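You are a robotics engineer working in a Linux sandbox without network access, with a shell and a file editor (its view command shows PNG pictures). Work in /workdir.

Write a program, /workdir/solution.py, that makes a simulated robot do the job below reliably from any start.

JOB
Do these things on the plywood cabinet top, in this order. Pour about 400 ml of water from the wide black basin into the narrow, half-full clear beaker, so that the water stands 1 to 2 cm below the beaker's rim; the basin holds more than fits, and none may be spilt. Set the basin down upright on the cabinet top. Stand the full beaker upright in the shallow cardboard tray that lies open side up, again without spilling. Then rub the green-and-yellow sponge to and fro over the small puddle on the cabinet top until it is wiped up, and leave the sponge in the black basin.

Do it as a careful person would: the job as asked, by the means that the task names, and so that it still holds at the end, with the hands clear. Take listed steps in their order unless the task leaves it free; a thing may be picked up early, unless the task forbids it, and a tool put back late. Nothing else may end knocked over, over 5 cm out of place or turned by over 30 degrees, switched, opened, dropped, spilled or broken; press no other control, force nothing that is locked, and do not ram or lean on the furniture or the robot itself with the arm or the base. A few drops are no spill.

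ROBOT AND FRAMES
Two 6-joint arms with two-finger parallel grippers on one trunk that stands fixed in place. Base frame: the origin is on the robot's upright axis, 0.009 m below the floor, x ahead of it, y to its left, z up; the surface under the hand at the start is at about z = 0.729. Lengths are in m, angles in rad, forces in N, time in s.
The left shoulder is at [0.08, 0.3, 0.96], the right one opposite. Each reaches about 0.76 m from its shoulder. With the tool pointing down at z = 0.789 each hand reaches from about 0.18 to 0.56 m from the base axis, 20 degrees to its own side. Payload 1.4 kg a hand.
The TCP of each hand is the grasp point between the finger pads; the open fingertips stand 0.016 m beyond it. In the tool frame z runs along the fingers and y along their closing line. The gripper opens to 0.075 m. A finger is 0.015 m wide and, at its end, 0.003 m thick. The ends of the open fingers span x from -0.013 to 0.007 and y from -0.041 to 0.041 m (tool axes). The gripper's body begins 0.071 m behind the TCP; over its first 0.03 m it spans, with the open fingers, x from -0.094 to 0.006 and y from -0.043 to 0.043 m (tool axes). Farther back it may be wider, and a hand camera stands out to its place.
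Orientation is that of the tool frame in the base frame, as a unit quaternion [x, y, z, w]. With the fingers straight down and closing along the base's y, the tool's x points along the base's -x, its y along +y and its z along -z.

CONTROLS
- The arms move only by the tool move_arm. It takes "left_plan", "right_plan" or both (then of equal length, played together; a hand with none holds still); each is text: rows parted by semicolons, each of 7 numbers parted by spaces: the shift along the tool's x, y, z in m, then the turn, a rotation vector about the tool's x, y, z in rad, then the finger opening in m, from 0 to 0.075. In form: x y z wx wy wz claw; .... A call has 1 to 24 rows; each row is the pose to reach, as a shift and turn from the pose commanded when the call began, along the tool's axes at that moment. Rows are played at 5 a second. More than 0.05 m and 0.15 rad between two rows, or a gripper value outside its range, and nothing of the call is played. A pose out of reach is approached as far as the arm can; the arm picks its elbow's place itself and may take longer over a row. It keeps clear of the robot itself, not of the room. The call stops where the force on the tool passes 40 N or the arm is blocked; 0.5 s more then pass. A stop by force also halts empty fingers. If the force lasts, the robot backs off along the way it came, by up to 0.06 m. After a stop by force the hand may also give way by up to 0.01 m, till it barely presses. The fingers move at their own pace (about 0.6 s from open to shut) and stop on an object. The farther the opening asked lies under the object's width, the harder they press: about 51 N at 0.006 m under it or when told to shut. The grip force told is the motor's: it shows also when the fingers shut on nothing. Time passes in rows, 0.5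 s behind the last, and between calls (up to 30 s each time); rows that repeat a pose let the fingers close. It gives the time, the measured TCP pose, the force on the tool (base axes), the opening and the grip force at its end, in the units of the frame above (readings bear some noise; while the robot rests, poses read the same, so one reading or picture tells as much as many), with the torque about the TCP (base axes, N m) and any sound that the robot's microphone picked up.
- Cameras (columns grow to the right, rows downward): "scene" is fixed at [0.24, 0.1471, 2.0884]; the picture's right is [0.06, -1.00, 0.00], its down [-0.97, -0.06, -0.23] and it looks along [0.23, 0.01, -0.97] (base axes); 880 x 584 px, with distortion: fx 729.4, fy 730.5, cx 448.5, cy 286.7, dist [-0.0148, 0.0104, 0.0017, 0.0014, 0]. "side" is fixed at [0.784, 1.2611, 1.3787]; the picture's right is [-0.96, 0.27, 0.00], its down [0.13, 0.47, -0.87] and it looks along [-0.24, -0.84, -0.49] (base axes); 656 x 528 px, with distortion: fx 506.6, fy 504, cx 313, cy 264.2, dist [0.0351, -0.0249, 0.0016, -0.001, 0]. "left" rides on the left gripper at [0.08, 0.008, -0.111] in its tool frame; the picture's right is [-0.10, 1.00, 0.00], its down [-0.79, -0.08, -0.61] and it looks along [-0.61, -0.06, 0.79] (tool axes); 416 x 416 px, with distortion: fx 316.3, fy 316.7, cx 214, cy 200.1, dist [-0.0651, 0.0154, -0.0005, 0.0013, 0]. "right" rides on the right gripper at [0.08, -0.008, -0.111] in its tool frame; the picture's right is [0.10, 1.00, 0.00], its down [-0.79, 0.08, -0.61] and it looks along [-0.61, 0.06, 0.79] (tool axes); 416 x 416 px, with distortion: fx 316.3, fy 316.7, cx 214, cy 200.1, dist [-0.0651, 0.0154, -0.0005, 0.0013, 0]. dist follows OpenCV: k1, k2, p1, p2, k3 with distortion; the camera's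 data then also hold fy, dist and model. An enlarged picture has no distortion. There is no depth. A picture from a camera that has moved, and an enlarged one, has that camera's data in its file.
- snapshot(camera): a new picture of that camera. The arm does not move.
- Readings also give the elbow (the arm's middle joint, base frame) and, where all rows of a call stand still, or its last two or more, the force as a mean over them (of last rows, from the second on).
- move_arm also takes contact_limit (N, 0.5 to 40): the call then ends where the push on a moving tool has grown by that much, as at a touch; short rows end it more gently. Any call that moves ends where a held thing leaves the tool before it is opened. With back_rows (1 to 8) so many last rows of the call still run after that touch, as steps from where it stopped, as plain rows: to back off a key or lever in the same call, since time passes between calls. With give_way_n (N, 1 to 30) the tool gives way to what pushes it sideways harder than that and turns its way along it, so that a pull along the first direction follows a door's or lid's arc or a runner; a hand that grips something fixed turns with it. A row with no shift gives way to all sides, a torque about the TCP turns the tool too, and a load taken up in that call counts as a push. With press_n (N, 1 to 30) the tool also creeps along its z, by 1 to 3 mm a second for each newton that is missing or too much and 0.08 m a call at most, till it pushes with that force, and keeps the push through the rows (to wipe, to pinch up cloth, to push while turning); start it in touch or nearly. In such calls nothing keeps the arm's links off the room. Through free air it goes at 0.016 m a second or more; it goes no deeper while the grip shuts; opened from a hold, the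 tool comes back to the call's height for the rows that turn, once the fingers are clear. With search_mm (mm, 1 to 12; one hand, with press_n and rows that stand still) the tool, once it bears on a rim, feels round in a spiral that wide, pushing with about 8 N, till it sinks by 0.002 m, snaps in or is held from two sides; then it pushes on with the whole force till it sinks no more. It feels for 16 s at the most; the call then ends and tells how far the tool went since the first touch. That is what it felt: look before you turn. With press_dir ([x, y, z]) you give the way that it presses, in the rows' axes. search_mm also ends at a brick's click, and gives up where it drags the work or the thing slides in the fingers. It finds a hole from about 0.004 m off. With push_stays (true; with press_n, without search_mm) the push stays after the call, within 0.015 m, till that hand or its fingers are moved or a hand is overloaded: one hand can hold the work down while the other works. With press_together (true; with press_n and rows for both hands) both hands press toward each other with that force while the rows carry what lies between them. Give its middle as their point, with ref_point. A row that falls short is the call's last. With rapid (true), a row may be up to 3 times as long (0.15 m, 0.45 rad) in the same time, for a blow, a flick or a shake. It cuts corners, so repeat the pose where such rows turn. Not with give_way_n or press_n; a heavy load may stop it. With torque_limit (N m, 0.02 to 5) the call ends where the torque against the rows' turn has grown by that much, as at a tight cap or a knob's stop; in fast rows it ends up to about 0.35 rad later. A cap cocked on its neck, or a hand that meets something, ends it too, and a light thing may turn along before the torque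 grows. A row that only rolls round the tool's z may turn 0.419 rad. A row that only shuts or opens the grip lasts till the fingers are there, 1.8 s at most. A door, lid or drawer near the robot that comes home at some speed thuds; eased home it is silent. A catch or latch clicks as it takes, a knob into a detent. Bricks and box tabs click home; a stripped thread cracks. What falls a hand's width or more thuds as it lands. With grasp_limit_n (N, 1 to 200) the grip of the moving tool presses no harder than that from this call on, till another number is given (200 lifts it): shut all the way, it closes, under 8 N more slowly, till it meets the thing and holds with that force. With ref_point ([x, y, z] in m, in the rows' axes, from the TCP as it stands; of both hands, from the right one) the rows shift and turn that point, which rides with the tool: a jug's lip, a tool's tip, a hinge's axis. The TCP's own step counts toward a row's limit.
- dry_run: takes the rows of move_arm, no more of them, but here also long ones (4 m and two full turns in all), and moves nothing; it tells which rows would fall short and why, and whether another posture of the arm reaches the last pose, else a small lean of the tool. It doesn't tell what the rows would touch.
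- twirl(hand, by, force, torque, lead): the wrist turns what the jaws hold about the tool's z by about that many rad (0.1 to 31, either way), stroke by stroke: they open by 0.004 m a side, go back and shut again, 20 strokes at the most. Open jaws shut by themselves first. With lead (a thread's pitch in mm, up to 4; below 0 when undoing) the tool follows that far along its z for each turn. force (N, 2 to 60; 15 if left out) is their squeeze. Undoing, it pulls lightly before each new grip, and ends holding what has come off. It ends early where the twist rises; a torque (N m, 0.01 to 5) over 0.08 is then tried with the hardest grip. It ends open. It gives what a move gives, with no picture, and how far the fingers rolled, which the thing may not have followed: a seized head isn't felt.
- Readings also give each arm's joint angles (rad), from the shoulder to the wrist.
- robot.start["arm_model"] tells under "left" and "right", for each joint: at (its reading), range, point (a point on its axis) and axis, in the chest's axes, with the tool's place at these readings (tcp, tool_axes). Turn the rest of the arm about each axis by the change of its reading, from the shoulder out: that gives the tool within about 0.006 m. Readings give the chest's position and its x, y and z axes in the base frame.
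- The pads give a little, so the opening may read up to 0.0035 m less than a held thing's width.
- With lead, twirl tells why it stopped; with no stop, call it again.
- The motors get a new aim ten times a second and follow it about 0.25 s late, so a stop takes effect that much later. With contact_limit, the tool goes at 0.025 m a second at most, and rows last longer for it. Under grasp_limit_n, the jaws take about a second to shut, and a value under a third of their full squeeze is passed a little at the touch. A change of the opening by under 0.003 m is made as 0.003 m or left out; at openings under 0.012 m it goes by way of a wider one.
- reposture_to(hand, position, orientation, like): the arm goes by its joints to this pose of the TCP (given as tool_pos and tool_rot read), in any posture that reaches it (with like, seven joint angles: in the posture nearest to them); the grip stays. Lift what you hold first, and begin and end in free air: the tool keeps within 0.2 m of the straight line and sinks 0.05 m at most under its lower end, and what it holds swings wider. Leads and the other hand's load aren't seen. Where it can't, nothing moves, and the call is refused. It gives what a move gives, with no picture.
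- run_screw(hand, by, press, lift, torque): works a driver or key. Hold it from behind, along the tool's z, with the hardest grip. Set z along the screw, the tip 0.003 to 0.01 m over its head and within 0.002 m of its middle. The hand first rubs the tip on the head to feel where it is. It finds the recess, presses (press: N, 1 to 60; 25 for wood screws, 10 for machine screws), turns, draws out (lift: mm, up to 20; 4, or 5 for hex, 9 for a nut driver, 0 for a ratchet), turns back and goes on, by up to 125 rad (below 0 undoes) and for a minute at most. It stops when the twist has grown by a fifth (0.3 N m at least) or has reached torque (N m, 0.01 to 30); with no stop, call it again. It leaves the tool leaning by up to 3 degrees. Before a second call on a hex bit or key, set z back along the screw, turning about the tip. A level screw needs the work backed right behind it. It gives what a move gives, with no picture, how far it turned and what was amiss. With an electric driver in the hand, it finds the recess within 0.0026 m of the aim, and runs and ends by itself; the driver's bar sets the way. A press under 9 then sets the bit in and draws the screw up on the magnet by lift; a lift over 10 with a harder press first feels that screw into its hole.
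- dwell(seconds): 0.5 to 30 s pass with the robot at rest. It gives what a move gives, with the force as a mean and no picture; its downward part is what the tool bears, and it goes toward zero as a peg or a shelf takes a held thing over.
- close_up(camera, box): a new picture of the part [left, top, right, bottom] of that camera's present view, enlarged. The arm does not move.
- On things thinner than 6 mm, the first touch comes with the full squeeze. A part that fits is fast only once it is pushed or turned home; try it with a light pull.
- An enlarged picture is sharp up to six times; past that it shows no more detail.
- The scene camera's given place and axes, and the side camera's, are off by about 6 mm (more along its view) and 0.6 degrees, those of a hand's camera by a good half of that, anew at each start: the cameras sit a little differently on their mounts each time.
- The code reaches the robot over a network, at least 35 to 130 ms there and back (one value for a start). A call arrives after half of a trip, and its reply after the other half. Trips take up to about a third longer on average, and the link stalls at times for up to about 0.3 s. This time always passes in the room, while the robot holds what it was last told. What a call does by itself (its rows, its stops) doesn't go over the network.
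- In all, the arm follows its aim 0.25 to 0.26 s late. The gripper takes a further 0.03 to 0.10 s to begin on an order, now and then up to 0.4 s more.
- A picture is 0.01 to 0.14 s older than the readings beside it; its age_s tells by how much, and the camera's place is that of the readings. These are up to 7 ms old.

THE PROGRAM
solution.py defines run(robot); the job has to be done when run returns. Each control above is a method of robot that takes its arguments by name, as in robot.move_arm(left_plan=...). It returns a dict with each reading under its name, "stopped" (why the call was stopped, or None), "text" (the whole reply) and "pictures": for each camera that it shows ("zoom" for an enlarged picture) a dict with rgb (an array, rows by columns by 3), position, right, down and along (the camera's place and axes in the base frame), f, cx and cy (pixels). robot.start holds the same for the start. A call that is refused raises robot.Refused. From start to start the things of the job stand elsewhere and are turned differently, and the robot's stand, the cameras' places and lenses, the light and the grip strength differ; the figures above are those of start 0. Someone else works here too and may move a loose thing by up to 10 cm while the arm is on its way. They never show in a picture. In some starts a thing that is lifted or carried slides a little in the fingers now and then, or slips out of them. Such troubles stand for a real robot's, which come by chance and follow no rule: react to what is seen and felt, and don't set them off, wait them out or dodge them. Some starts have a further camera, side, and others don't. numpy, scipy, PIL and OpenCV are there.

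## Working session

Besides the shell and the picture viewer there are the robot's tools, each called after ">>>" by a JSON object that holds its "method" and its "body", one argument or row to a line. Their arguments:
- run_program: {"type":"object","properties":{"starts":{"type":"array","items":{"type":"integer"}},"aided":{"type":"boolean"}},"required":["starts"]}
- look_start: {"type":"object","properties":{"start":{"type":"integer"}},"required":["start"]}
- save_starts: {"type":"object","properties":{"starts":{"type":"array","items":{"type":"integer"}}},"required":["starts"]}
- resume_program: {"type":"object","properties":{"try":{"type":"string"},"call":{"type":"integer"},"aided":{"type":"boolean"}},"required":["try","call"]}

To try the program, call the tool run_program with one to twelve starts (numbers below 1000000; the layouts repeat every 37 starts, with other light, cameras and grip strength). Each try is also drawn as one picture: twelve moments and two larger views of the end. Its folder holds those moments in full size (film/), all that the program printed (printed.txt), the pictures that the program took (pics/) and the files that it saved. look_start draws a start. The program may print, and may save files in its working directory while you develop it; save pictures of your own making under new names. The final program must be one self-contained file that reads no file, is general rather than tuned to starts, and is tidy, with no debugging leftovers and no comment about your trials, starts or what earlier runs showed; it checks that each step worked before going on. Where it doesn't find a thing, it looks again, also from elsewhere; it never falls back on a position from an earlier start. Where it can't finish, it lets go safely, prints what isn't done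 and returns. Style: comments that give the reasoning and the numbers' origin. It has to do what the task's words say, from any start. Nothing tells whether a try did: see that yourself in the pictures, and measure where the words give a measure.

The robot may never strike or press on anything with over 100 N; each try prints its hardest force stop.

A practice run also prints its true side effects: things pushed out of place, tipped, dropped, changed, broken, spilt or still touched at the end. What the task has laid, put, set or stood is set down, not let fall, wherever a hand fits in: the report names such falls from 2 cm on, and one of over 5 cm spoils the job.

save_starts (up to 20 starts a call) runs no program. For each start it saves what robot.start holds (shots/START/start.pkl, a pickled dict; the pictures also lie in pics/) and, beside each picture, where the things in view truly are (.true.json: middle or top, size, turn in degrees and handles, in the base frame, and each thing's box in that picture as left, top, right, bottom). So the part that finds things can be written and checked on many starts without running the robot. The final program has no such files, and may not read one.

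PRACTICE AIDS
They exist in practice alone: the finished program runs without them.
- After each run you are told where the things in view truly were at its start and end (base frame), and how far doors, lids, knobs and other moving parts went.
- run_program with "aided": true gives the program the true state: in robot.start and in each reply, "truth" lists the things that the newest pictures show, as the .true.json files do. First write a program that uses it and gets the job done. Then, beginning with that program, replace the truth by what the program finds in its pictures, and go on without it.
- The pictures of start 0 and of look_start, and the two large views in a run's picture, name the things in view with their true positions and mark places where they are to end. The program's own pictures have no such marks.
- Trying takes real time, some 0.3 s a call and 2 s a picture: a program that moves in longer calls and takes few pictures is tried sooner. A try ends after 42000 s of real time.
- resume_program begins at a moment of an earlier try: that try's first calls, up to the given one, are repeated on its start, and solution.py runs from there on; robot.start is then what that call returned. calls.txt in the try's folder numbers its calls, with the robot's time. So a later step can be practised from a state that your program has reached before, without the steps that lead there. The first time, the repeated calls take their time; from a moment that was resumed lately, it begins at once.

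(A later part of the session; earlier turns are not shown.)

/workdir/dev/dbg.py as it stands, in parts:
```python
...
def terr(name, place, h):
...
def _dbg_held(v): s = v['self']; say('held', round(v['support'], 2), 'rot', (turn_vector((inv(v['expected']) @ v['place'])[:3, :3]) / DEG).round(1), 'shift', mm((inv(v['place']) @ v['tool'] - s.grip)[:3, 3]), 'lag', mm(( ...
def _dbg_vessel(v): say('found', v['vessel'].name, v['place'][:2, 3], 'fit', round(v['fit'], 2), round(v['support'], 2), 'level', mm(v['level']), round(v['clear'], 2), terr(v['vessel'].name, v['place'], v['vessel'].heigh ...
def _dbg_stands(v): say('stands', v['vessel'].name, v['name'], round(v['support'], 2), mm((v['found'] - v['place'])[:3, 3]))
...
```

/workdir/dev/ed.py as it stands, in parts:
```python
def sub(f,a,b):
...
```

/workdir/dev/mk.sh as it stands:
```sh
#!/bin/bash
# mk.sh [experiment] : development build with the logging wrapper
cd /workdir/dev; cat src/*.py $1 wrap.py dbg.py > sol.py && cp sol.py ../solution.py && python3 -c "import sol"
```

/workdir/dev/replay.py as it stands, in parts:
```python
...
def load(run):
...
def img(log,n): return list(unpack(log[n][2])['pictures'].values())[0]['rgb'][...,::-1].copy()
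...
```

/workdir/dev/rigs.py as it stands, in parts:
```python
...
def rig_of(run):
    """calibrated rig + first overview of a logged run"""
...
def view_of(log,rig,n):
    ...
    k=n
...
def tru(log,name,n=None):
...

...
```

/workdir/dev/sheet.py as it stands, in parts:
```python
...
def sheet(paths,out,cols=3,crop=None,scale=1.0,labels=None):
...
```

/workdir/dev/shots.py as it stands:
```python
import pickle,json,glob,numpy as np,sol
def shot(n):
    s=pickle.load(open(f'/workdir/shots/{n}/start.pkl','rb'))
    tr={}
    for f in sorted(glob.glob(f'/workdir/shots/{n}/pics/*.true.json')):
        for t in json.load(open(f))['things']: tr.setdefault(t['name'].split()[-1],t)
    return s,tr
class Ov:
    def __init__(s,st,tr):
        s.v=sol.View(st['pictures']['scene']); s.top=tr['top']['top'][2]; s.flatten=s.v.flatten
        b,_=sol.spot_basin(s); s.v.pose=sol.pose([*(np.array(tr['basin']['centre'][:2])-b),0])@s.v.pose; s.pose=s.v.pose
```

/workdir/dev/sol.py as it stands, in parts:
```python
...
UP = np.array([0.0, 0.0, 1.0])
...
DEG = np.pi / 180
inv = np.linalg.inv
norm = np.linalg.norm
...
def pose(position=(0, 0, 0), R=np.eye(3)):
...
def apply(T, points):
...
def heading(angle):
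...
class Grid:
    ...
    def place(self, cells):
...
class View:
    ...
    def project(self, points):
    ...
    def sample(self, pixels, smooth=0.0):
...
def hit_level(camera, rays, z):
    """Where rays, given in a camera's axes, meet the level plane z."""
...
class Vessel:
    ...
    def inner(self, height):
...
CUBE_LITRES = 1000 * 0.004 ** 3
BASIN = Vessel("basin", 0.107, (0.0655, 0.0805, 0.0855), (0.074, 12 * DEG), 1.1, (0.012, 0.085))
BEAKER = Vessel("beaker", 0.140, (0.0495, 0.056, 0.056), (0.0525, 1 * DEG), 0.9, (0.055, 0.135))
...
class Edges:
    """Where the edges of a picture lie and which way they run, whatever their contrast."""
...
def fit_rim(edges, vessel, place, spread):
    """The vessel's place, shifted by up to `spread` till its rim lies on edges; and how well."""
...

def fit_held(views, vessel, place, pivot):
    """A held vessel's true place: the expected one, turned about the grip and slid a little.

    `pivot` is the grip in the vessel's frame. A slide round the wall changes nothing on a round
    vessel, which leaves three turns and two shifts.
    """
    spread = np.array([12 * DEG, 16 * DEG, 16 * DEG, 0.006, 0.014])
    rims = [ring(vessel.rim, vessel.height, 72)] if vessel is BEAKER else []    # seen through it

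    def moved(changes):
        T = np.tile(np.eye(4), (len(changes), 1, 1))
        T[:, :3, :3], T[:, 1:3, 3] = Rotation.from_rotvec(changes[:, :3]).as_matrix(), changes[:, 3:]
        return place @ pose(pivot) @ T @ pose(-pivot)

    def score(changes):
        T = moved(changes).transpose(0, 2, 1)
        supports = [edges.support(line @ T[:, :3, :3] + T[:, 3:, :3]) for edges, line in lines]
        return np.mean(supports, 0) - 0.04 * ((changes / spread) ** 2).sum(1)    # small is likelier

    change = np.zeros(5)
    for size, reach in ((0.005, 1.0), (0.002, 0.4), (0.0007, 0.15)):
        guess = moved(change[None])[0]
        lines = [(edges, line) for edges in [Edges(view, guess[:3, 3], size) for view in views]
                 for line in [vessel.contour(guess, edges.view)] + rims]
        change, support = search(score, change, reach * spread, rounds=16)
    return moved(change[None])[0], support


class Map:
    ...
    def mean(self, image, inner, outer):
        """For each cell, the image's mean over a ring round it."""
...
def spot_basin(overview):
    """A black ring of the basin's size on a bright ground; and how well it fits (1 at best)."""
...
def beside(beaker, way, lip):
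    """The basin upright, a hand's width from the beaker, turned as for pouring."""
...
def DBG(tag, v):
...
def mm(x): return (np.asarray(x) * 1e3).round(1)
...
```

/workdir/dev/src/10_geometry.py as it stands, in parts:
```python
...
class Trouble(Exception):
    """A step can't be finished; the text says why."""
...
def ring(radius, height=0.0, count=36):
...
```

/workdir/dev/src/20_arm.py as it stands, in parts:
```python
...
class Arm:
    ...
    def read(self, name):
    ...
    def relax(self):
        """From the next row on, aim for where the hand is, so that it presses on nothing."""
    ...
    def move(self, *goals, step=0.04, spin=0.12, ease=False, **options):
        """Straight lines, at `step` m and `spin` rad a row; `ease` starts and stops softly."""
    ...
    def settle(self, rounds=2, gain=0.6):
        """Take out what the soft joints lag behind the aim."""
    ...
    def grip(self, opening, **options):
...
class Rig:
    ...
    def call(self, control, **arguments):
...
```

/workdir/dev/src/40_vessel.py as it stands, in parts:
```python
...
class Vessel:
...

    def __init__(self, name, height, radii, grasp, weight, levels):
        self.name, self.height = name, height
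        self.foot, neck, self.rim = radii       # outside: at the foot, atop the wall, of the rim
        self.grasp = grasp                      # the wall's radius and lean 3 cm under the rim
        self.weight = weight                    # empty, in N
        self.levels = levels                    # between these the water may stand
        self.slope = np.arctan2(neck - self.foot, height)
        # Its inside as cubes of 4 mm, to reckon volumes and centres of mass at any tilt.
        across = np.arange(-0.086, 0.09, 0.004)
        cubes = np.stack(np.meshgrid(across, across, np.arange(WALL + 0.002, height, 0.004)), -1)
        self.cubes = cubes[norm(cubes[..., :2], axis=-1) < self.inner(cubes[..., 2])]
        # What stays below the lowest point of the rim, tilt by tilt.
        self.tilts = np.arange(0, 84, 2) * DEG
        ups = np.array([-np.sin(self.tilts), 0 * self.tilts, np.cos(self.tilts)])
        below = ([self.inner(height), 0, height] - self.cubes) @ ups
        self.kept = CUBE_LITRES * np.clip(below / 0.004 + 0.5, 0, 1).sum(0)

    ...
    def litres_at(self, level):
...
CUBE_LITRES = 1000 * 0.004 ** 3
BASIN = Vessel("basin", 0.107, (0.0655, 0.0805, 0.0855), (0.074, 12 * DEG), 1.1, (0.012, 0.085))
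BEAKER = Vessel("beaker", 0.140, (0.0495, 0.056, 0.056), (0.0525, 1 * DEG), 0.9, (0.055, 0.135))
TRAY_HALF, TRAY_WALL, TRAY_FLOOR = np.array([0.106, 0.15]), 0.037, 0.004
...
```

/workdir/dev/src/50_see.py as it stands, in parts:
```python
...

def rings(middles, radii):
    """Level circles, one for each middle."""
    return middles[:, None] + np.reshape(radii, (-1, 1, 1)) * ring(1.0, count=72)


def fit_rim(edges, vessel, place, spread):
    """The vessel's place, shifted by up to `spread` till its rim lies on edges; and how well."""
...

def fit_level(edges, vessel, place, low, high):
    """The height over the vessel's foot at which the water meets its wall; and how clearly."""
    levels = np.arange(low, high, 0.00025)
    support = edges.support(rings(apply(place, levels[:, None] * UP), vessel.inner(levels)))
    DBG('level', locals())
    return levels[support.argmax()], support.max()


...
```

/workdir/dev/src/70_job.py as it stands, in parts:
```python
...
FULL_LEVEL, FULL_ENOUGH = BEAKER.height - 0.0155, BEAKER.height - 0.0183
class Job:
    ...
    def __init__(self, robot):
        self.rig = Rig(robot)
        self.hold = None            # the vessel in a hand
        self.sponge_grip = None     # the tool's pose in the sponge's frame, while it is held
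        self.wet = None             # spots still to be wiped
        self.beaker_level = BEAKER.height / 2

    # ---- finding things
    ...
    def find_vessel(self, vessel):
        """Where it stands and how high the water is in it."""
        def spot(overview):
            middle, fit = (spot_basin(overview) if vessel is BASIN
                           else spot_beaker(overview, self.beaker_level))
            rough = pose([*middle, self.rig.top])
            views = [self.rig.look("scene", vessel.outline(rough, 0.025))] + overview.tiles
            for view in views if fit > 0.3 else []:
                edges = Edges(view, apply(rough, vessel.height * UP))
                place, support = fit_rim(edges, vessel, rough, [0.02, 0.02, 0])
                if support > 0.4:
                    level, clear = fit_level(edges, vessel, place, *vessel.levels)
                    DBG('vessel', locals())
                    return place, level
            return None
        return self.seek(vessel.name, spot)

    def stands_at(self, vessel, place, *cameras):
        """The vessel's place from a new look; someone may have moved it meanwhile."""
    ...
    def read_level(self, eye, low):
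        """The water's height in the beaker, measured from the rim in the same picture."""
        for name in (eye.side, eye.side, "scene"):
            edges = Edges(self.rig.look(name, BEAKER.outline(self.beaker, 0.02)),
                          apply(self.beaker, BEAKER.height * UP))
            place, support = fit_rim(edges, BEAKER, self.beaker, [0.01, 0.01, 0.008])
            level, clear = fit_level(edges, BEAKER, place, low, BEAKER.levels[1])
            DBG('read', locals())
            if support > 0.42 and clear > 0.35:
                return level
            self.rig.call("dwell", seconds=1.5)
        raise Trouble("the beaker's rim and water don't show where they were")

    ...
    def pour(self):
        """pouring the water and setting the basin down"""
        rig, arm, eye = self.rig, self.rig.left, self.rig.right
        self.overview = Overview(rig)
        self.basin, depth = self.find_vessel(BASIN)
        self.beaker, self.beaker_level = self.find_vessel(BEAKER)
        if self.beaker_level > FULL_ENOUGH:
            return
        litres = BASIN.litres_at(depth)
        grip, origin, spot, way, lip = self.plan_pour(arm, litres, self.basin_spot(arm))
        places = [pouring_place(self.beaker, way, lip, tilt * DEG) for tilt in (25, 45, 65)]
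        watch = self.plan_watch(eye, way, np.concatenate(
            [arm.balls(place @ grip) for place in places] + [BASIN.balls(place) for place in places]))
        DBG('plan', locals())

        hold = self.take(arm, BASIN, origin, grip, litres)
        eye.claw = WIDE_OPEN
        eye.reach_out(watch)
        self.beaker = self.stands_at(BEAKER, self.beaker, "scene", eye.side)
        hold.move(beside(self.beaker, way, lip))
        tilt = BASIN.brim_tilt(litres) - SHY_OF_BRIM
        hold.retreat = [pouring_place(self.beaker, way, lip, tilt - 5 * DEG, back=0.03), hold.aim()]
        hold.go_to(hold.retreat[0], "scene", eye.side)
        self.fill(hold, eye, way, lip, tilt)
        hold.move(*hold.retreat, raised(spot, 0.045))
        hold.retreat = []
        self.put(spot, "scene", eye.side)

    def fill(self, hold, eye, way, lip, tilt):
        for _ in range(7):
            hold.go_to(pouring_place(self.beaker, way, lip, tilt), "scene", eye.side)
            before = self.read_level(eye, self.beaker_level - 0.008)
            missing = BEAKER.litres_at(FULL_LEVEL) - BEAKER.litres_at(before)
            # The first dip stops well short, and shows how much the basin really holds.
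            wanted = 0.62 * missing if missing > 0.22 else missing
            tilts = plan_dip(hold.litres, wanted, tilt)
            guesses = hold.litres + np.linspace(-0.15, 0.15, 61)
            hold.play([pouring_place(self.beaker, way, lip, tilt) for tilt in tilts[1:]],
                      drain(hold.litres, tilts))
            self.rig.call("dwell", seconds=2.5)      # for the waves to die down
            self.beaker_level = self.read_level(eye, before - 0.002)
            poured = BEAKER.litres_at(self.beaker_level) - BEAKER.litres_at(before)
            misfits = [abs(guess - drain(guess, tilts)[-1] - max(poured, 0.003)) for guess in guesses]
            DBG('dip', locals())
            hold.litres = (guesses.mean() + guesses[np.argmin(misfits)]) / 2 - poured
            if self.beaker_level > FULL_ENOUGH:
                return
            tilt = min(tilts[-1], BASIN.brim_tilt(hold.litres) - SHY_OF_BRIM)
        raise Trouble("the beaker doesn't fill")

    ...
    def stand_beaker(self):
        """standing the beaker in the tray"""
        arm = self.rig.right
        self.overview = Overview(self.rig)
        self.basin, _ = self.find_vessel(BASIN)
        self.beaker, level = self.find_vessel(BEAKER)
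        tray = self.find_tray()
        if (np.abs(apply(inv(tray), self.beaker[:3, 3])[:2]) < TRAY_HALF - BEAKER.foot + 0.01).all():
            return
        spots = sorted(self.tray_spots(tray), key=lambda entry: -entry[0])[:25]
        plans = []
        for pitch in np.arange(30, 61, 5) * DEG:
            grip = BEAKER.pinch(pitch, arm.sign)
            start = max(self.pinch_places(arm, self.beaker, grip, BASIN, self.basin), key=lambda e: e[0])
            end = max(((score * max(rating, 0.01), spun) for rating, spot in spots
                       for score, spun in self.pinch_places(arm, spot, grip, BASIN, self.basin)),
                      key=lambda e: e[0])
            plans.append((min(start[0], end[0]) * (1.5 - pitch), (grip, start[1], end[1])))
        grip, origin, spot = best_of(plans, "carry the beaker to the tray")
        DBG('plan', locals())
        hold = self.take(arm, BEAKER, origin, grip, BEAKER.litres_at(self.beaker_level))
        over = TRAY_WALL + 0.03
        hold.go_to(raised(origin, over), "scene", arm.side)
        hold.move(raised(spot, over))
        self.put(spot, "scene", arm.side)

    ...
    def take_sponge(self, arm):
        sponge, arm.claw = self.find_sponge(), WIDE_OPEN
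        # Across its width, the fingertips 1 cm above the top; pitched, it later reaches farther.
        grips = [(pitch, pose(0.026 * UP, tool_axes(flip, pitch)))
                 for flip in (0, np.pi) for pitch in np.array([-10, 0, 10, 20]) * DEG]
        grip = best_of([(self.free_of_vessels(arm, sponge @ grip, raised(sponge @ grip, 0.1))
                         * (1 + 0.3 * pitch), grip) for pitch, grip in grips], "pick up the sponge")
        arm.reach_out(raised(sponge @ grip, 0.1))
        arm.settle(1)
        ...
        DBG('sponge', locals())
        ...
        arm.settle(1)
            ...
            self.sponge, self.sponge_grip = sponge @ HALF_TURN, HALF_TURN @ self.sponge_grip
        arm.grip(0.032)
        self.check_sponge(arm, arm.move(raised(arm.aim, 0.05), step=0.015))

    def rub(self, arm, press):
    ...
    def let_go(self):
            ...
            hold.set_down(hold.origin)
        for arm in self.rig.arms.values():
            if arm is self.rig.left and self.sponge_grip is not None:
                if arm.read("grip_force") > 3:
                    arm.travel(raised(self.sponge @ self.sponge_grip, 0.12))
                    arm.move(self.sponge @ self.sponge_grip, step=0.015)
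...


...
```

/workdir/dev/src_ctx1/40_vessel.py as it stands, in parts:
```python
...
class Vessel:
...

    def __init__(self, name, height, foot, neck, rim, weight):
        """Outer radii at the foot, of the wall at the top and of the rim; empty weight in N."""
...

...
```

```bash
cd /workdir/dev; cat > t_lv.py <<'E'
from replay import *
from sheet import sheet
ims=[];ns=[]
for run,n in (('012_start0',39),('012_start6',39),('012_start6',60),('012_start13',39),('011_start19',39),('012_start0',116),('012_start13',95),('012_start6',142)):
    log=load(run);i=img(log,n);ims.append(cv2.resize(i,None,fx=380/i.shape[0],fy=380/i.shape[0],interpolation=cv2.INTER_AREA));ns.append(run[4:]+':'+str(n))
sheet(ims,'sh0.png',4,None,1,ns)
E
python3 t_lv.py; python3 -c "
import json,glob
for t in json.load(open(sorted(glob.glob('/workdir/shots/3/pics/*scene*.true.json'))[0]))['things']: print(t)
"
```

```text
{'name': 'black plastic basin', 'centre': [0.662, 0.118, 0.765], 'size': [0.172, 0.164, 0.107], 'yaw': 110.0, 'tilt': 0, 'foot_top_z': [0.712, 0.819], 'box': [408, 266, 470, 327]}
{'name': 'milky plastic beaker', 'centre': [0.496, -0.085, 0.782], 'size': [0.112, 0.112, 0.14], 'yaw': 26.0, 'tilt': 0, 'foot_top_z': [0.712, 0.852], 'box': [462, 194, 502, 243]}
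{'name': 'plywood cabinet top', 'top': [0.693, 0.189, 0.712], 'size': [1.18, 0.66], 'yaw': -91.0}
{'name': 'hollow', 'top': [0.46, -0.337, 0.715], 'size': [0.212, 0.3], 'yaw': -86.0}
{'name': 'sponge', 'centre': [0.424, 0.149, 0.728], 'corners': [[0.476, 0.138, 0.715], [0.414, 0.203, 0.741], [0.371, 0.161, 0.715], [0.433, 0.096, 0.715]], 'top_z': 0.744, 'box': [502, 278, 540, 313]}
{'name': 'left side wall', 'centre': [0.452, -0.221, 0.731], 'handles': [[0.512, -0.215, 0.745]], 'moves': 'turns', 'axis': [1.0, 0.07, 0.01], 'pivot': [0.453, -0.223, 0.714], 'now': 82.4, 'shut_open': [90.0, 0.0], 'box': [435, 168, 535, 197]}
{'name': 'upturned empty lid', 'centre': [0.46, -0.337, 0.714], 'size': [0.227, 0.315, 0.002], 'yaw': -86.0, 'tilt': 1, 'foot_top_z': [0.712, 0.717], 'box': [418, 110, 530, 194]}
{'name': 'near end wall', 'centre': [0.302, -0.347, 0.73], 'handles': [[0.302, -0.347, 0.744]], 'moves': 'turns', 'axis': [-0.07, 1.0, 0.0], 'pivot': [0.302, -0.347, 0.713], 'now': 89.2, 'shut_open': [90.0, 0.0], 'box': [510, 108, 533, 169]}
{'name': 'near left corner tab', 'centre': [0.327, 0.236, 0.722], 'handles': [[0.318, 0.237, 0.722]], 'moves': 'turns', 'axis': [0.05, -0.99, 0.15], 'pivot': [0.341, 0.234, 0.723], 'now': 0.0, 'shut_open': [92.0, 0.0]}
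{'name': 'near end wall', 'centre': [0.319, 0.361, 0.723], 'handles': [[0.304, 0.36, 0.725]], 'moves': 'turns', 'axis': [0.05, -1.0, 0.0], 'pivot': [0.337, 0.362, 0.72], 'now': -8.5, 'shut_open': [90.0, 0.0], 'box': [562, 339, 589, 397]}
{'name': 'near left corner tab', 'centre': [0.293, -0.245, 0.73], 'handles': [[0.293, -0.254, 0.729]], 'moves': 'turns', 'axis': [-0.02, 0.13, 0.99], 'pivot': [0.292, -0.231, 0.73], 'now': 89.2, 'shut_open': [92.0, 0.0]}
{'name': 'near end wall', 'centre': [0.318, 0.359, 0.717], 'handles': [[0.303, 0.358, 0.717]], 'moves': 'turns', 'axis': [0.06, -1.0, 0.0], 'pivot': [0.337, 0.36, 0.717], 'now': 0.0, 'shut_open': [90.0, 0.0]}
{'name': 'near left corner tab', 'centre': [0.327, 0.233, 0.715], 'handles': [[0.318, 0.235, 0.715]], 'moves': 'turns', 'axis': [0.04, -1.0, 0.0], 'pivot': [0.34, 0.232, 0.715], 'now': -0.0, 'shut_open': [92.0, 0.0]}
{'name': 'near end wall', 'centre': [0.319, 0.359, 0.715], 'handles': [[0.304, 0.359, 0.715]], 'moves': 'turns', 'axis': [0.04, -1.0, 0.0], 'pivot': [0.338, 0.36, 0.715], 'now': 0.0, 'shut_open': [90.0, 0.0]}
{'name': 'left side wall', 'centre': [0.494, 0.241, 0.723], 'handles': [[0.554, 0.229, 0.725]], 'moves': 'turns', 'axis': [1.0, 0.05, 0.0], 'pivot': [0.493, 0.26, 0.72], 'now': -8.5, 'shut_open': [90.0, 0.0], 'box': [453, 321, 515, 350]}
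{'name': 'near left corner tab', 'centre': [0.324, 0.237, 0.713], 'handles': [[0.315, 0.238, 0.713]], 'moves': 'turns', 'axis': [0.03, -1.0, 0.0], 'pivot': [0.337, 0.235, 0.713], 'now': 0.0, 'shut_open': [92.0, 0.0]}
```

View /workdir/dev/sh0.png

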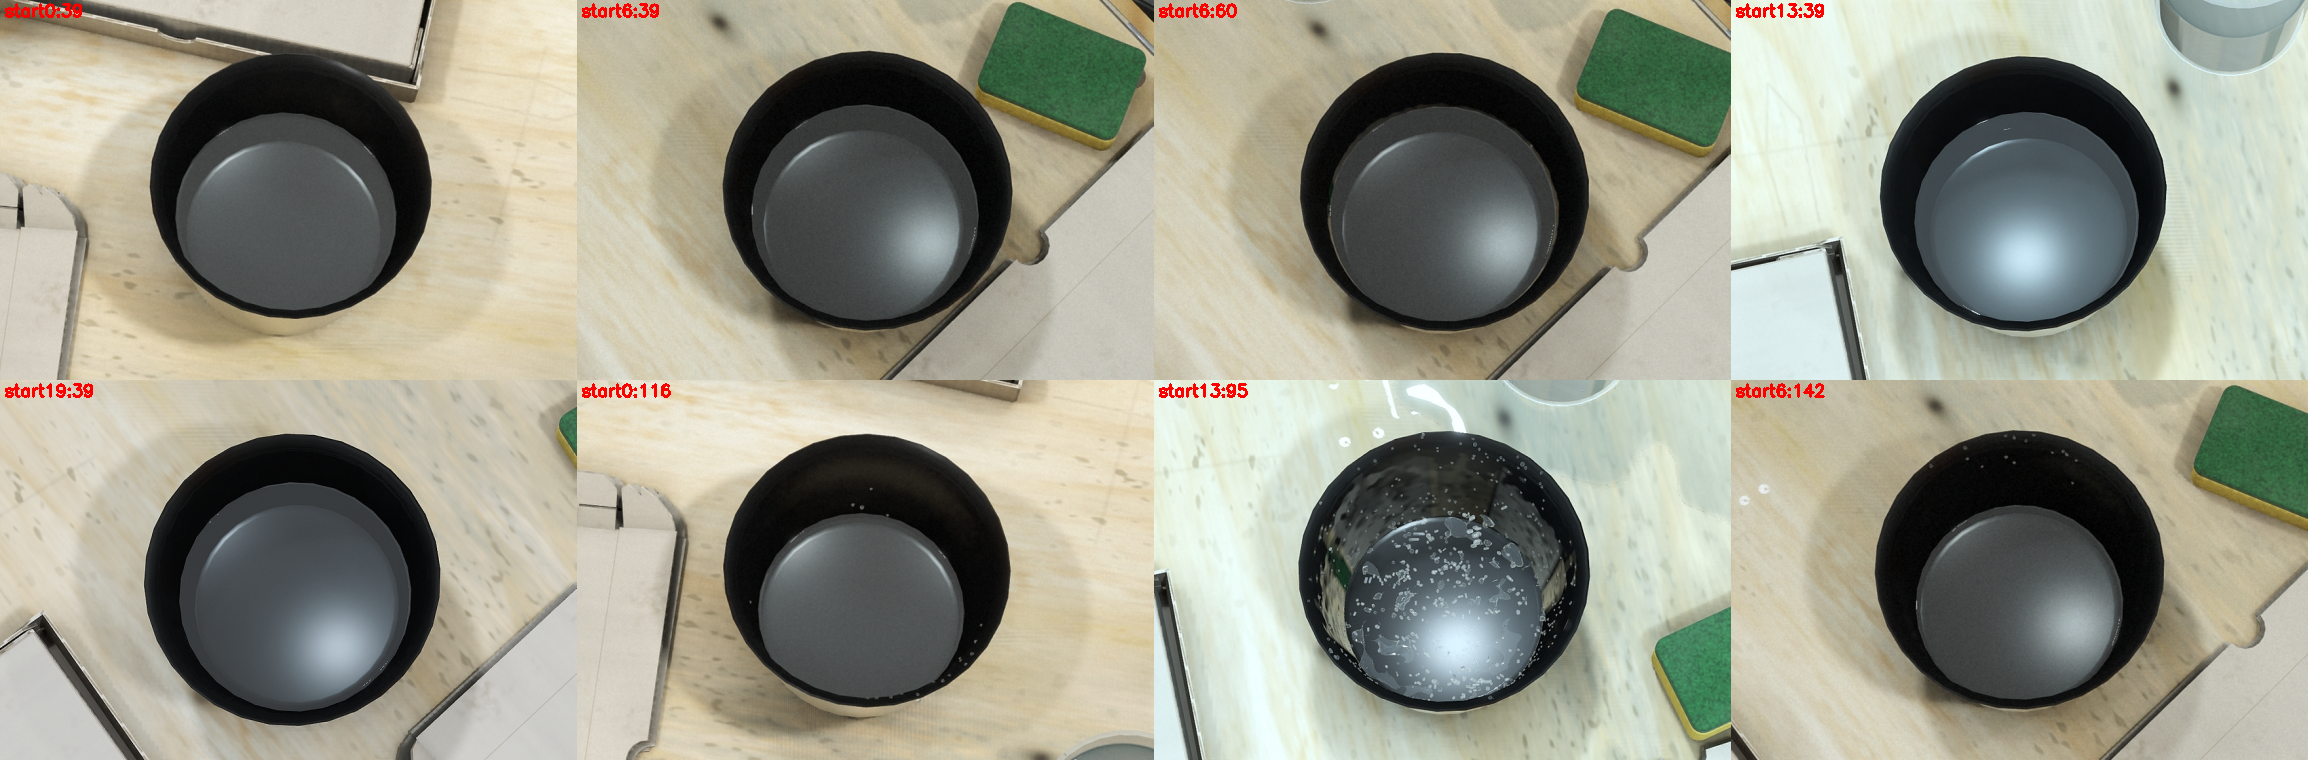

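```bash
cd /workdir/dev; cat > t_lv.py <<'E'
from rigs import *
from sol import *
import pickle,os
def cached(run):
    f='/tmp/rig_%s.pkl'%run
    if not os.path.exists(f):
        log,rig,ov=rig_of(run); pickle.dump((rig,ov),open(f,'wb'))
    rig,ov=pickle.load(open(f,'rb')); return load(run),rig,ov
for run,n in (('012_start0',39),('012_start6',39),('012_start13',39),('011_start19',39)):
    log,rig,ov=rig_of(run);v=view_of(log,rig,n);t=tru(log,'basin',n)
    mid,_=spot_basin(ov)
    r=np.arange(0.075,0.095,0.0001);az=np.arange(0,360,15)*DEG+t['yaw']*DEG
    pts=np.r_[mid,rig.top+0.107]+heading(az)[:,None]*r[:,None]
    tone=v.sample(v.project(pts)).mean(-1)
    e=r[np.gradient(ndimage.gaussian_filter1d(tone,3,axis=1),axis=1).argmax(1)]
    A=np.c_[np.ones(24),np.cos(az),np.sin(az)];c=np.linalg.lstsq(A,e,rcond=None)[0]
    print(run,mm(c),mm(mid-t['centre'][:2]),t['yaw']);print(mm(e-A[:,1:]@c[1:]))
E
python3 t_lv.py
```

```text
012_start0 [86.8  1.9 -1.2] [0. 2.] -85.0
[86.5 85.9 85.7 89.7 82.5 91.  84.8 90.5 85.6 86.  86.  86.3 86.7 86.6 86.8 87.2 86.9 87.  87.3 87.  86.9 87.  86.7 86.4]
012_start6 [86.2 -1.4  0.3] [0. 1.] 96.0
[91.3 85.5 85.5 85.8 85.6 85.7 86.1 85.8 86.  86.4 86.1 86.3 86.6 86.3 86.4 86.6 86.2 86.1 86.2 84.5 85.7 85.9 85.6 85.5]
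012_start13 [86.6  0.3  0.3] [ 2. -0.] -109.0
[86.7 86.5 86.5 86.8 86.5 86.5 86.8 86.4 86.5 86.9 86.5 86.4 86.8 86.4 86.5 86.7 86.4 86.5 86.9 86.5 86.6 86.8 86.5 86.6]
011_start19 [86.3  0.   0.6] [2. 2.] -115.0
[86.5 86.1 86.1 86.5 86.1 86.2 86.5 86.2 86.1 86.6 86.2 86.2 86.5 86.2 86.2 86.5 86.2 86.2 86.5 86.2 86.2 86.5 86.2 86.2]
```

```bash
cd /workdir/dev; python3 - <<'E'
from ed import sub
sub('src/40_vessel.py','(0.0655, 0.0805, 0.0855)','(0.0655, 0.0805, 0.086)')
sub('src/50_see.py','''def fit_held(''','''def basin_depth(view, place):
    """The water's depth in the basin, from the width of the black wall that shows above it."""
    away = place[:3, 3] - view.pose[:3, 3]
    ways = heading(np.arctan2(away[1], away[0]) + np.linspace(-1, 1, 21))
    rim, radii = apply(place, BASIN.height * UP), np.arange(0, BASIN.rim + 0.01, 0.0001)
    levels, found = np.linspace(0, BASIN.height, 50), []
    tones = view.sample(view.project(rim + ways[:, None] * radii[:, None]), 1.0).mean(-1)
    for way, tone in zip(ways, tones):
        wall, water, ground = np.percentile(tone, 5), np.percentile(tone[:300], 10), tone[-50:].mean()
        dark = np.where(radii < BASIN.rim - 0.005, tone < 0.65 * wall + 0.35 * water,
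                        tone < (wall + ground) / 2)
        shore = place[:3, 3] + np.outer(BASIN.inner(levels), way) + np.outer(levels, UP)
        shore = hit_level(view.pose, apply(inv(view.pose), shore), rim[2])
        found.append(np.interp(BASIN.rim - 0.0001 * dark.sum(), norm(shore - rim, axis=1), levels))
    DBG('depth', locals())
    return np.median(found)


def fit_held(''')
E
./mk.sh; cat > t_lv.py <<'E'
from rigs import *
from sol import *
from shots import *
def d(v): global F; F=np.percentile(v['found'],[15,50,85])
sol._dbg_depth=d
for run,ns in (('012_start0',(39,116)),('012_start6',(39,60,74,142)),('012_start13',(39,95)),('011_start19',(39,))):
    log,rig,ov=rig_of(run)
    for n in ns:
        v=view_of(log,rig,n);t=tru(log,'basin',n);rough=pose([*t['centre'][:2],rig.top])
        p,s=fit_rim(Edges(v,apply(rough,.107*UP)),BASIN,rough,[.02,.02,0]);basin_depth(v,p)
        print(run,n,round(s,2),mm(p-rough)[:2,3],mm(F))
out=[]
for n in range(40):
    st,tr=shot(n);o=Ov(st,tr);basin_depth(o.v,pose([*tr['basin']['centre'][:2],o.top]));out.append((n,*np.round(F*1e3).astype(int).tolist()))
print(out)
E
python3 t_lv.py
```

```text
012_start0 39 0.87 [0.9 0.9] [36.1 42.3 49.9]
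012_start0 116 0.9 [0.1 0.4] [ 0.   9.9 20.2]
012_start6 39 0.9 [-1.3  0.9] [44.7 49.9 51.4]
012_start6 60 0.9 [-1.2  1.4] [49.1 52.3 53.3]
012_start6 74 0.9 [-1.2  1.4] [45.2 48.8 51.6]
012_start6 142 0.91 [-0.9  0.6] [ 0.  17.8 21.3]
012_start13 39 0.76 [2.  0.2] [41.8 47.8 49.9]
012_start13 95 0.75 [1.4 1. ] [53.3 75.4 89.2]
011_start19 39 0.88 [1.9 2.5] [47.9 50.3 51.2]
[(0, 42, 44, 50), (1, 55, 57, 59), (2, 53, 54, 55), (3, 52, 54, 55), (4, 60, 66, 70), (5, 41, 51, 58), (6, 53, 55, 58), (7, 36, 59, 61), (8, 43, 48, 51), (9, 52, 56, 57), (10, 56, 56, 57), (11, 54, 55, 56), (12, 54, 54, 57), (13, 49, 52, 53), (14, 54, 56, 56), (15, 43, 49, 54), (16, 55, 57, 58), (17, 51, 53, 55), (18, 54, 56, 60), (19, 52, 54, 55), (20, 50, 54, 57), (21, 53, 55, 56), (22, 48, 53, 56), (23, 48, 52, 54), (24, 55, 57, 58), (25, 48, 53, 54), (26, 56, 57, 59), (27, 59, 60, 61), (28, 42, 49, 53), (29, 53, 54, 55), (30, 48, 52, 54), (31, 57, 59, 59), (32, 48, 55, 58), (33, 54, 57, 61), (34, 40, 50, 55), (35, 51, 54, 55), (36, 54, 56, 57), (37, 53, 57, 59), (38, 51, 53, 54), (39, 50, 53, 55)]
```

```bash
cd /workdir/dev; python3 - <<'E'
import re
s=open('src/50_see.py').read()
a=s.index('def basin_depth');b=s.index('def fit_held')
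s=s[:a]+'''def basin_depth(view, place):
    """The water's depth in the basin: up to there it greys the black of the far wall."""
    away = place[:3, 3] - view.pose[:3, 3]
    ways = heading(np.arctan2(away[1], away[0]) + np.linspace(-1, 1, 41))
    levels = np.arange(0, BASIN.height - 0.01, 0.00025)[:, None]
    wall = place[:3, 3] + ways[:, None] * BASIN.inner(levels) + levels * UP
    tone = np.log(np.median(view.sample(view.project(wall)).mean(-1), 0) + 20)
    return levels[ndimage.gaussian_filter1d(tone, 8, order=1).argmin(), 0]


'''+s[b:]
open('src/50_see.py','w').write(s)
E
./mk.sh; sed -i 's/;basin_depth(v,p)/;F=basin_depth(v,p)/; s/;basin_depth(o.v/;F=basin_depth(o.v/; s/\*np.round(F\*1e3).astype(int).tolist()/round(float(F)*1e3)/' t_lv.py; python3 t_lv.py
```

```text
012_start0 39 0.87 [0.9 0.9] 50.5
012_start0 116 0.9 [0.1 0.4] 20.8
012_start6 39 0.9 [-1.3  0.9] 51.0
012_start6 60 0.9 [-1.2  1.4] 54.2
012_start6 74 0.9 [-1.2  1.4] 51.0
012_start6 142 0.91 [-0.9  0.6] 20.2
012_start13 39 0.76 [2.  0.2] 51.0
012_start13 95 0.75 [1.4 1. ] 4.8
011_start19 39 0.88 [1.9 2.5] 51.8
[(0, 50), (1, 56), (2, 55), (3, 56), (4, 50), (5, 49), (6, 56), (7, 49), (8, 52), (9, 60), (10, 58), (11, 50), (12, 53), (13, 54), (14, 58), (15, 52), (16, 58), (17, 56), (18, 53), (19, 54), (20, 52), (21, 55), (22, 55), (23, 55), (24, 54), (25, 56), (26, 58), (27, 48), (28, 53), (29, 58), (30, 56), (31, 56), (32, 54), (33, 54), (34, 50), (35, 56), (36, 53), (37, 50), (38, 56), (39, 54)]
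```

```bash
cd /workdir/dev; python3 - <<'E'
from replay import *
for run,rng in (('012_start0',range(163,169)),('012_start6',range(49,54))):
    log=load(run)
    for n in rng:
        nm,kw,r=log[n]; print(run,n,nm,[k for k in kw],(kw.get('left_plan')or'')[-8:],r.get('clock'),r.get('left_opening'),r.get('left_grip_force'),r.get('left_tool_pos'),r.get('stopped'),[ (k,r[k]) for k in r if 'sound' in k])
log=load('012_start13')
for n,(nm,kw,r) in enumerate(log):
    if nm=='move_arm' and kw.get('left_plan','').endswith('0.03200'): print(n,r.get('clock'),r.get('left_opening'),r.get('left_grip_force'),r['stopped'],end=' | ')
print();print(load('012_start6')[51][2]['text'][:900])
E
cat ../runs/012_start6/calls.txt | head -5; ls ../runs/012_start6
```

```text
012_start0 163 move_arm ['left_plan']  0.07500 223.3 0.0748 0.0 [0.4568, 0.1999, 0.7581] None []
012_start0 164 move_arm ['left_plan']  0.03200 225.0 0.0337 10.2 [0.4573, 0.1995, 0.7597] stopped in row 2 (left hand): the held thing left the tool; the commanded pose is now the measured one []
012_start0 165 move_arm ['left_plan']  0.03200 226.4 0.0337 9.4 [0.4549, 0.2, 0.8068] None []
012_start0 166 move_arm ['left_plan']  0.03200 227.4 0.0337 9.0 [0.4546, 0.201, 0.8755] None []
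012_start0 167 move_arm ['left_plan']  0.03200 229.7 0.0337 9.7 [0.4578, 0.1996, 0.7612] None []
012_start0 168 move_arm ['left_plan']  0.07500 230.9 0.0751 0.1 [0.4568, 0.2, 0.7577] None []
012_start6 49 move_arm ['left_plan']  0.00000 78.8 0.0057 60.7 [0.6056, 0.2395, 0.7968] None []
012_start6 50 move_arm ['left_plan']  0.00000 81.0 0.0057 60.1 [0.6072, 0.2394, 0.8008] None []
012_start6 51 move_arm ['left_plan']  0.00000 83.0 0.0 46.0 [0.629, 0.2303, 0.876] stopped in row 5 (left hand): the held thing left the tool; the commanded pose is now the measured one []
012_start6 52 move_arm ['left_plan']  0.04500 84.2 0.0455 0.0 [0.6461, 0.2182, 0.9171] None []
012_start6 53 move_arm ['left_plan']  0.04500 85.2 0.0455 0.0 [0.649, 0.2176, 0.9577] None []
180 259.6 0.0333 10.4 None | 181 261.0 0.0329 10.0 None | 182 262.9 0.0329 10.1 None | 183 263.6 0.0329 9.4 None | 184 265.2 0.0333 9.7 None | 185 270.6 0.0333 10.0 None | 186 274.6 0.0333 9.7 None | 187 276.1 0.0329 10.1 None | 188 278.1 0.0329 10.1 None | 189 281.2 0.0329 9.6 None | 195 285.8 0.0329 10.4 None | 196 288.8 0.0329 9.8 None | 197 289.6 0.0329 9.5 None | 199 292.7 0.0329 9.8 None | 
clock: 83.0
left_tool_pos: [0.629, 0.2303, 0.876]
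left_tool_rot: [0.095, 0.899, -0.161, 0.396]
left_wrist_force: [-0.4, 1.2, 1.0]
left_wrist_torque: [0.03, 0.0, -0.02]
left_opening: 0.0
left_grip_force: 46.0
left_joint angles: [0.023, 0.73, 0.0, 1.456, 0.131, 1.215, -0.031]
left_elbow: [0.256, 0.295, 1.1572]
right_tool_pos: [0.2395, -0.5147, 0.9974]
right_tool_rot: [0.411, 0.887, -0.09, 0.193]
right_wrist_force: [-0.3, -0.2, -1.0]
right_wrist_torque: [0.02, 0.03, 0.02]
right_opening: 0.075
right_grip_force: 0.0
right_joint angles: [-0.876, -0.197, 0.0, 1.948, 0.962, 1.567, -0.009]
right_elbow: [0.0399, -0.276, 1.2189]
left joints allow a turn about the tool's z of: [2.094, -2.094]
chest position: [0.0001, -0.0003, 0.9599]
chest axes: [[1.0, 0.0, 0.0], [0.0, 1.0, 0.0], [0.0, 0.0, 1.0]]
stopped in row 5 (left hand): the held thing left the tool; the commanded pose is now the measured one
1 1.5 s move_arm
2 3.9 s move_arm
3 5.4 s move_arm
4 7.8 s move_arm
5 7.9 s close_up
calls.txt
film
film.png
log.pkl
pics
printed.txt
say.txt
solution.py
```

```bash
cd /workdir/dev; python3 - <<'E'
from ed import sub
J='src/70_job.py'
# basin depth by its own measure; water bookkeeping
sub(J,'''        """Where it stands and how high the water is in it."""''','''        """Where it stands upright, and the edges of the picture that shows it."""''')
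sub(J,'''                    level, clear = fit_level(edges, vessel, place, *vessel.levels)
                    DBG('vessel', locals())
                    return place, level''','''                    DBG('vessel', locals())
                    return place, edges''')
sub(J,'''        self.basin, depth = self.find_vessel(BASIN)
        self.beaker, self.beaker_level = self.find_vessel(BEAKER)
        if self.beaker_level > FULL_ENOUGH:
            return
        litres = BASIN.litres_at(depth)
''','''        self.basin, basin_edges = self.find_vessel(BASIN)
        self.beaker, beaker_edges = self.find_vessel(BEAKER)
        if self.beaker_level > FULL_ENOUGH:
            return
        if self.water is None:      # read once, while no drops hang on the walls
            self.beaker_level, _ = fit_level(beaker_edges, self.beaker, 0.4 * BEAKER.height)
            water = (BASIN.litres_at(basin_depth(basin_edges.view, self.basin))
                     + BEAKER.litres_at(self.beaker_level))
            if water < BEAKER.litres_at(FULL_LEVEL):
                raise Trouble("too little water shows in the basin")
            self.water = water
        litres = self.water - BEAKER.litres_at(self.beaker_level)
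''')
sub(J,'''        self.beaker_level = BEAKER.height / 2
''','''        self.water = None           # litres in both vessels together
        self.beaker_level = BEAKER.height / 2
''')
sub(J,"fit_level(edges, BEAKER, place, low, BEAKER.levels[1])","fit_level(edges, place, low)")
sub('src/50_see.py','''def fit_level(edges, vessel, place, low, high):
    """The height over the vessel's foot at which the water meets its wall; and how clearly."""
    levels = np.arange(low, high, 0.00025)
    support = edges.support(rings(apply(place, levels[:, None] * UP), vessel.inner(levels)))''','''def fit_level(edges, place, low):
    """The height over the beaker's foot at which the water meets its wall; and how clearly."""
    levels = np.arange(low, BEAKER.height - 0.005, 0.00025)
    support = edges.support(apply(place, [ring(BEAKER.inner(level), level, 72) for level in levels]))''')
sub('src/50_see.py','''def rings(middles, radii):
    """Level circles, one for each middle."""
    return middles[:, None] + np.reshape(radii, (-1, 1, 1)) * ring(1.0, count=72)


''','')
V='src/40_vessel.py'
sub(V,', weight, levels):',', weight):');sub(V,'''        self.levels = levels                    # between these the water may stand
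''','');sub(V,', (0.012, 0.085))',')');sub(V,', (0.055, 0.135))',')')
sub(J,'''        hold.move(beside(self.beaker, way, lip))
''','''        hold.move(beside(self.beaker, way, lip))
        arm.settle(1)
        self.beaker = self.stands_at(BEAKER, self.beaker, "scene", eye.side)
''')
sub(J,'''            missing = BEAKER''','''            if before > FULL_ENOUGH:
                self.beaker_level = before
                return
            missing = BEAKER''')
sub(J,'''        self.basin, _ = self.find_vessel(BASIN)
        if self.wet is None:''','''        self.basin, _ = self.find_vessel(BASIN)
        self.beaker, _ = self.find_vessel(BEAKER)
        if self.wet is None:''')
sub(J,"self.beaker, level = self.find_vessel(BEAKER)","self.beaker, _ = self.find_vessel(BEAKER)")
sub(J,"self.basin, depth = self.find_vessel(BASIN)","self.basin, _ = self.find_vessel(BASIN)")
sub(J,'''        for arm in self.rig.arms.values():
            if arm is self''','''        for arm in self.rig.arms.values():
            arm.load = np.zeros(4)
            arm.relax()
            if arm is self''')
sub(J,'''        arm.grip(0.032)
''','''        arm.grip(0.032)
        self.rig.call("dwell", seconds=0.5)
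''')
sub('dbg.py',", 'level', mm(v['level']), round(v['clear'], 2), terr(",", 'level', mm(basin_depth(v['view'], v['place']) if v['vessel'] is BASIN else fit_level(v['edges'], v['place'], 0.056)), terr(")
E
./mk.sh
```

```text
(no output)
```

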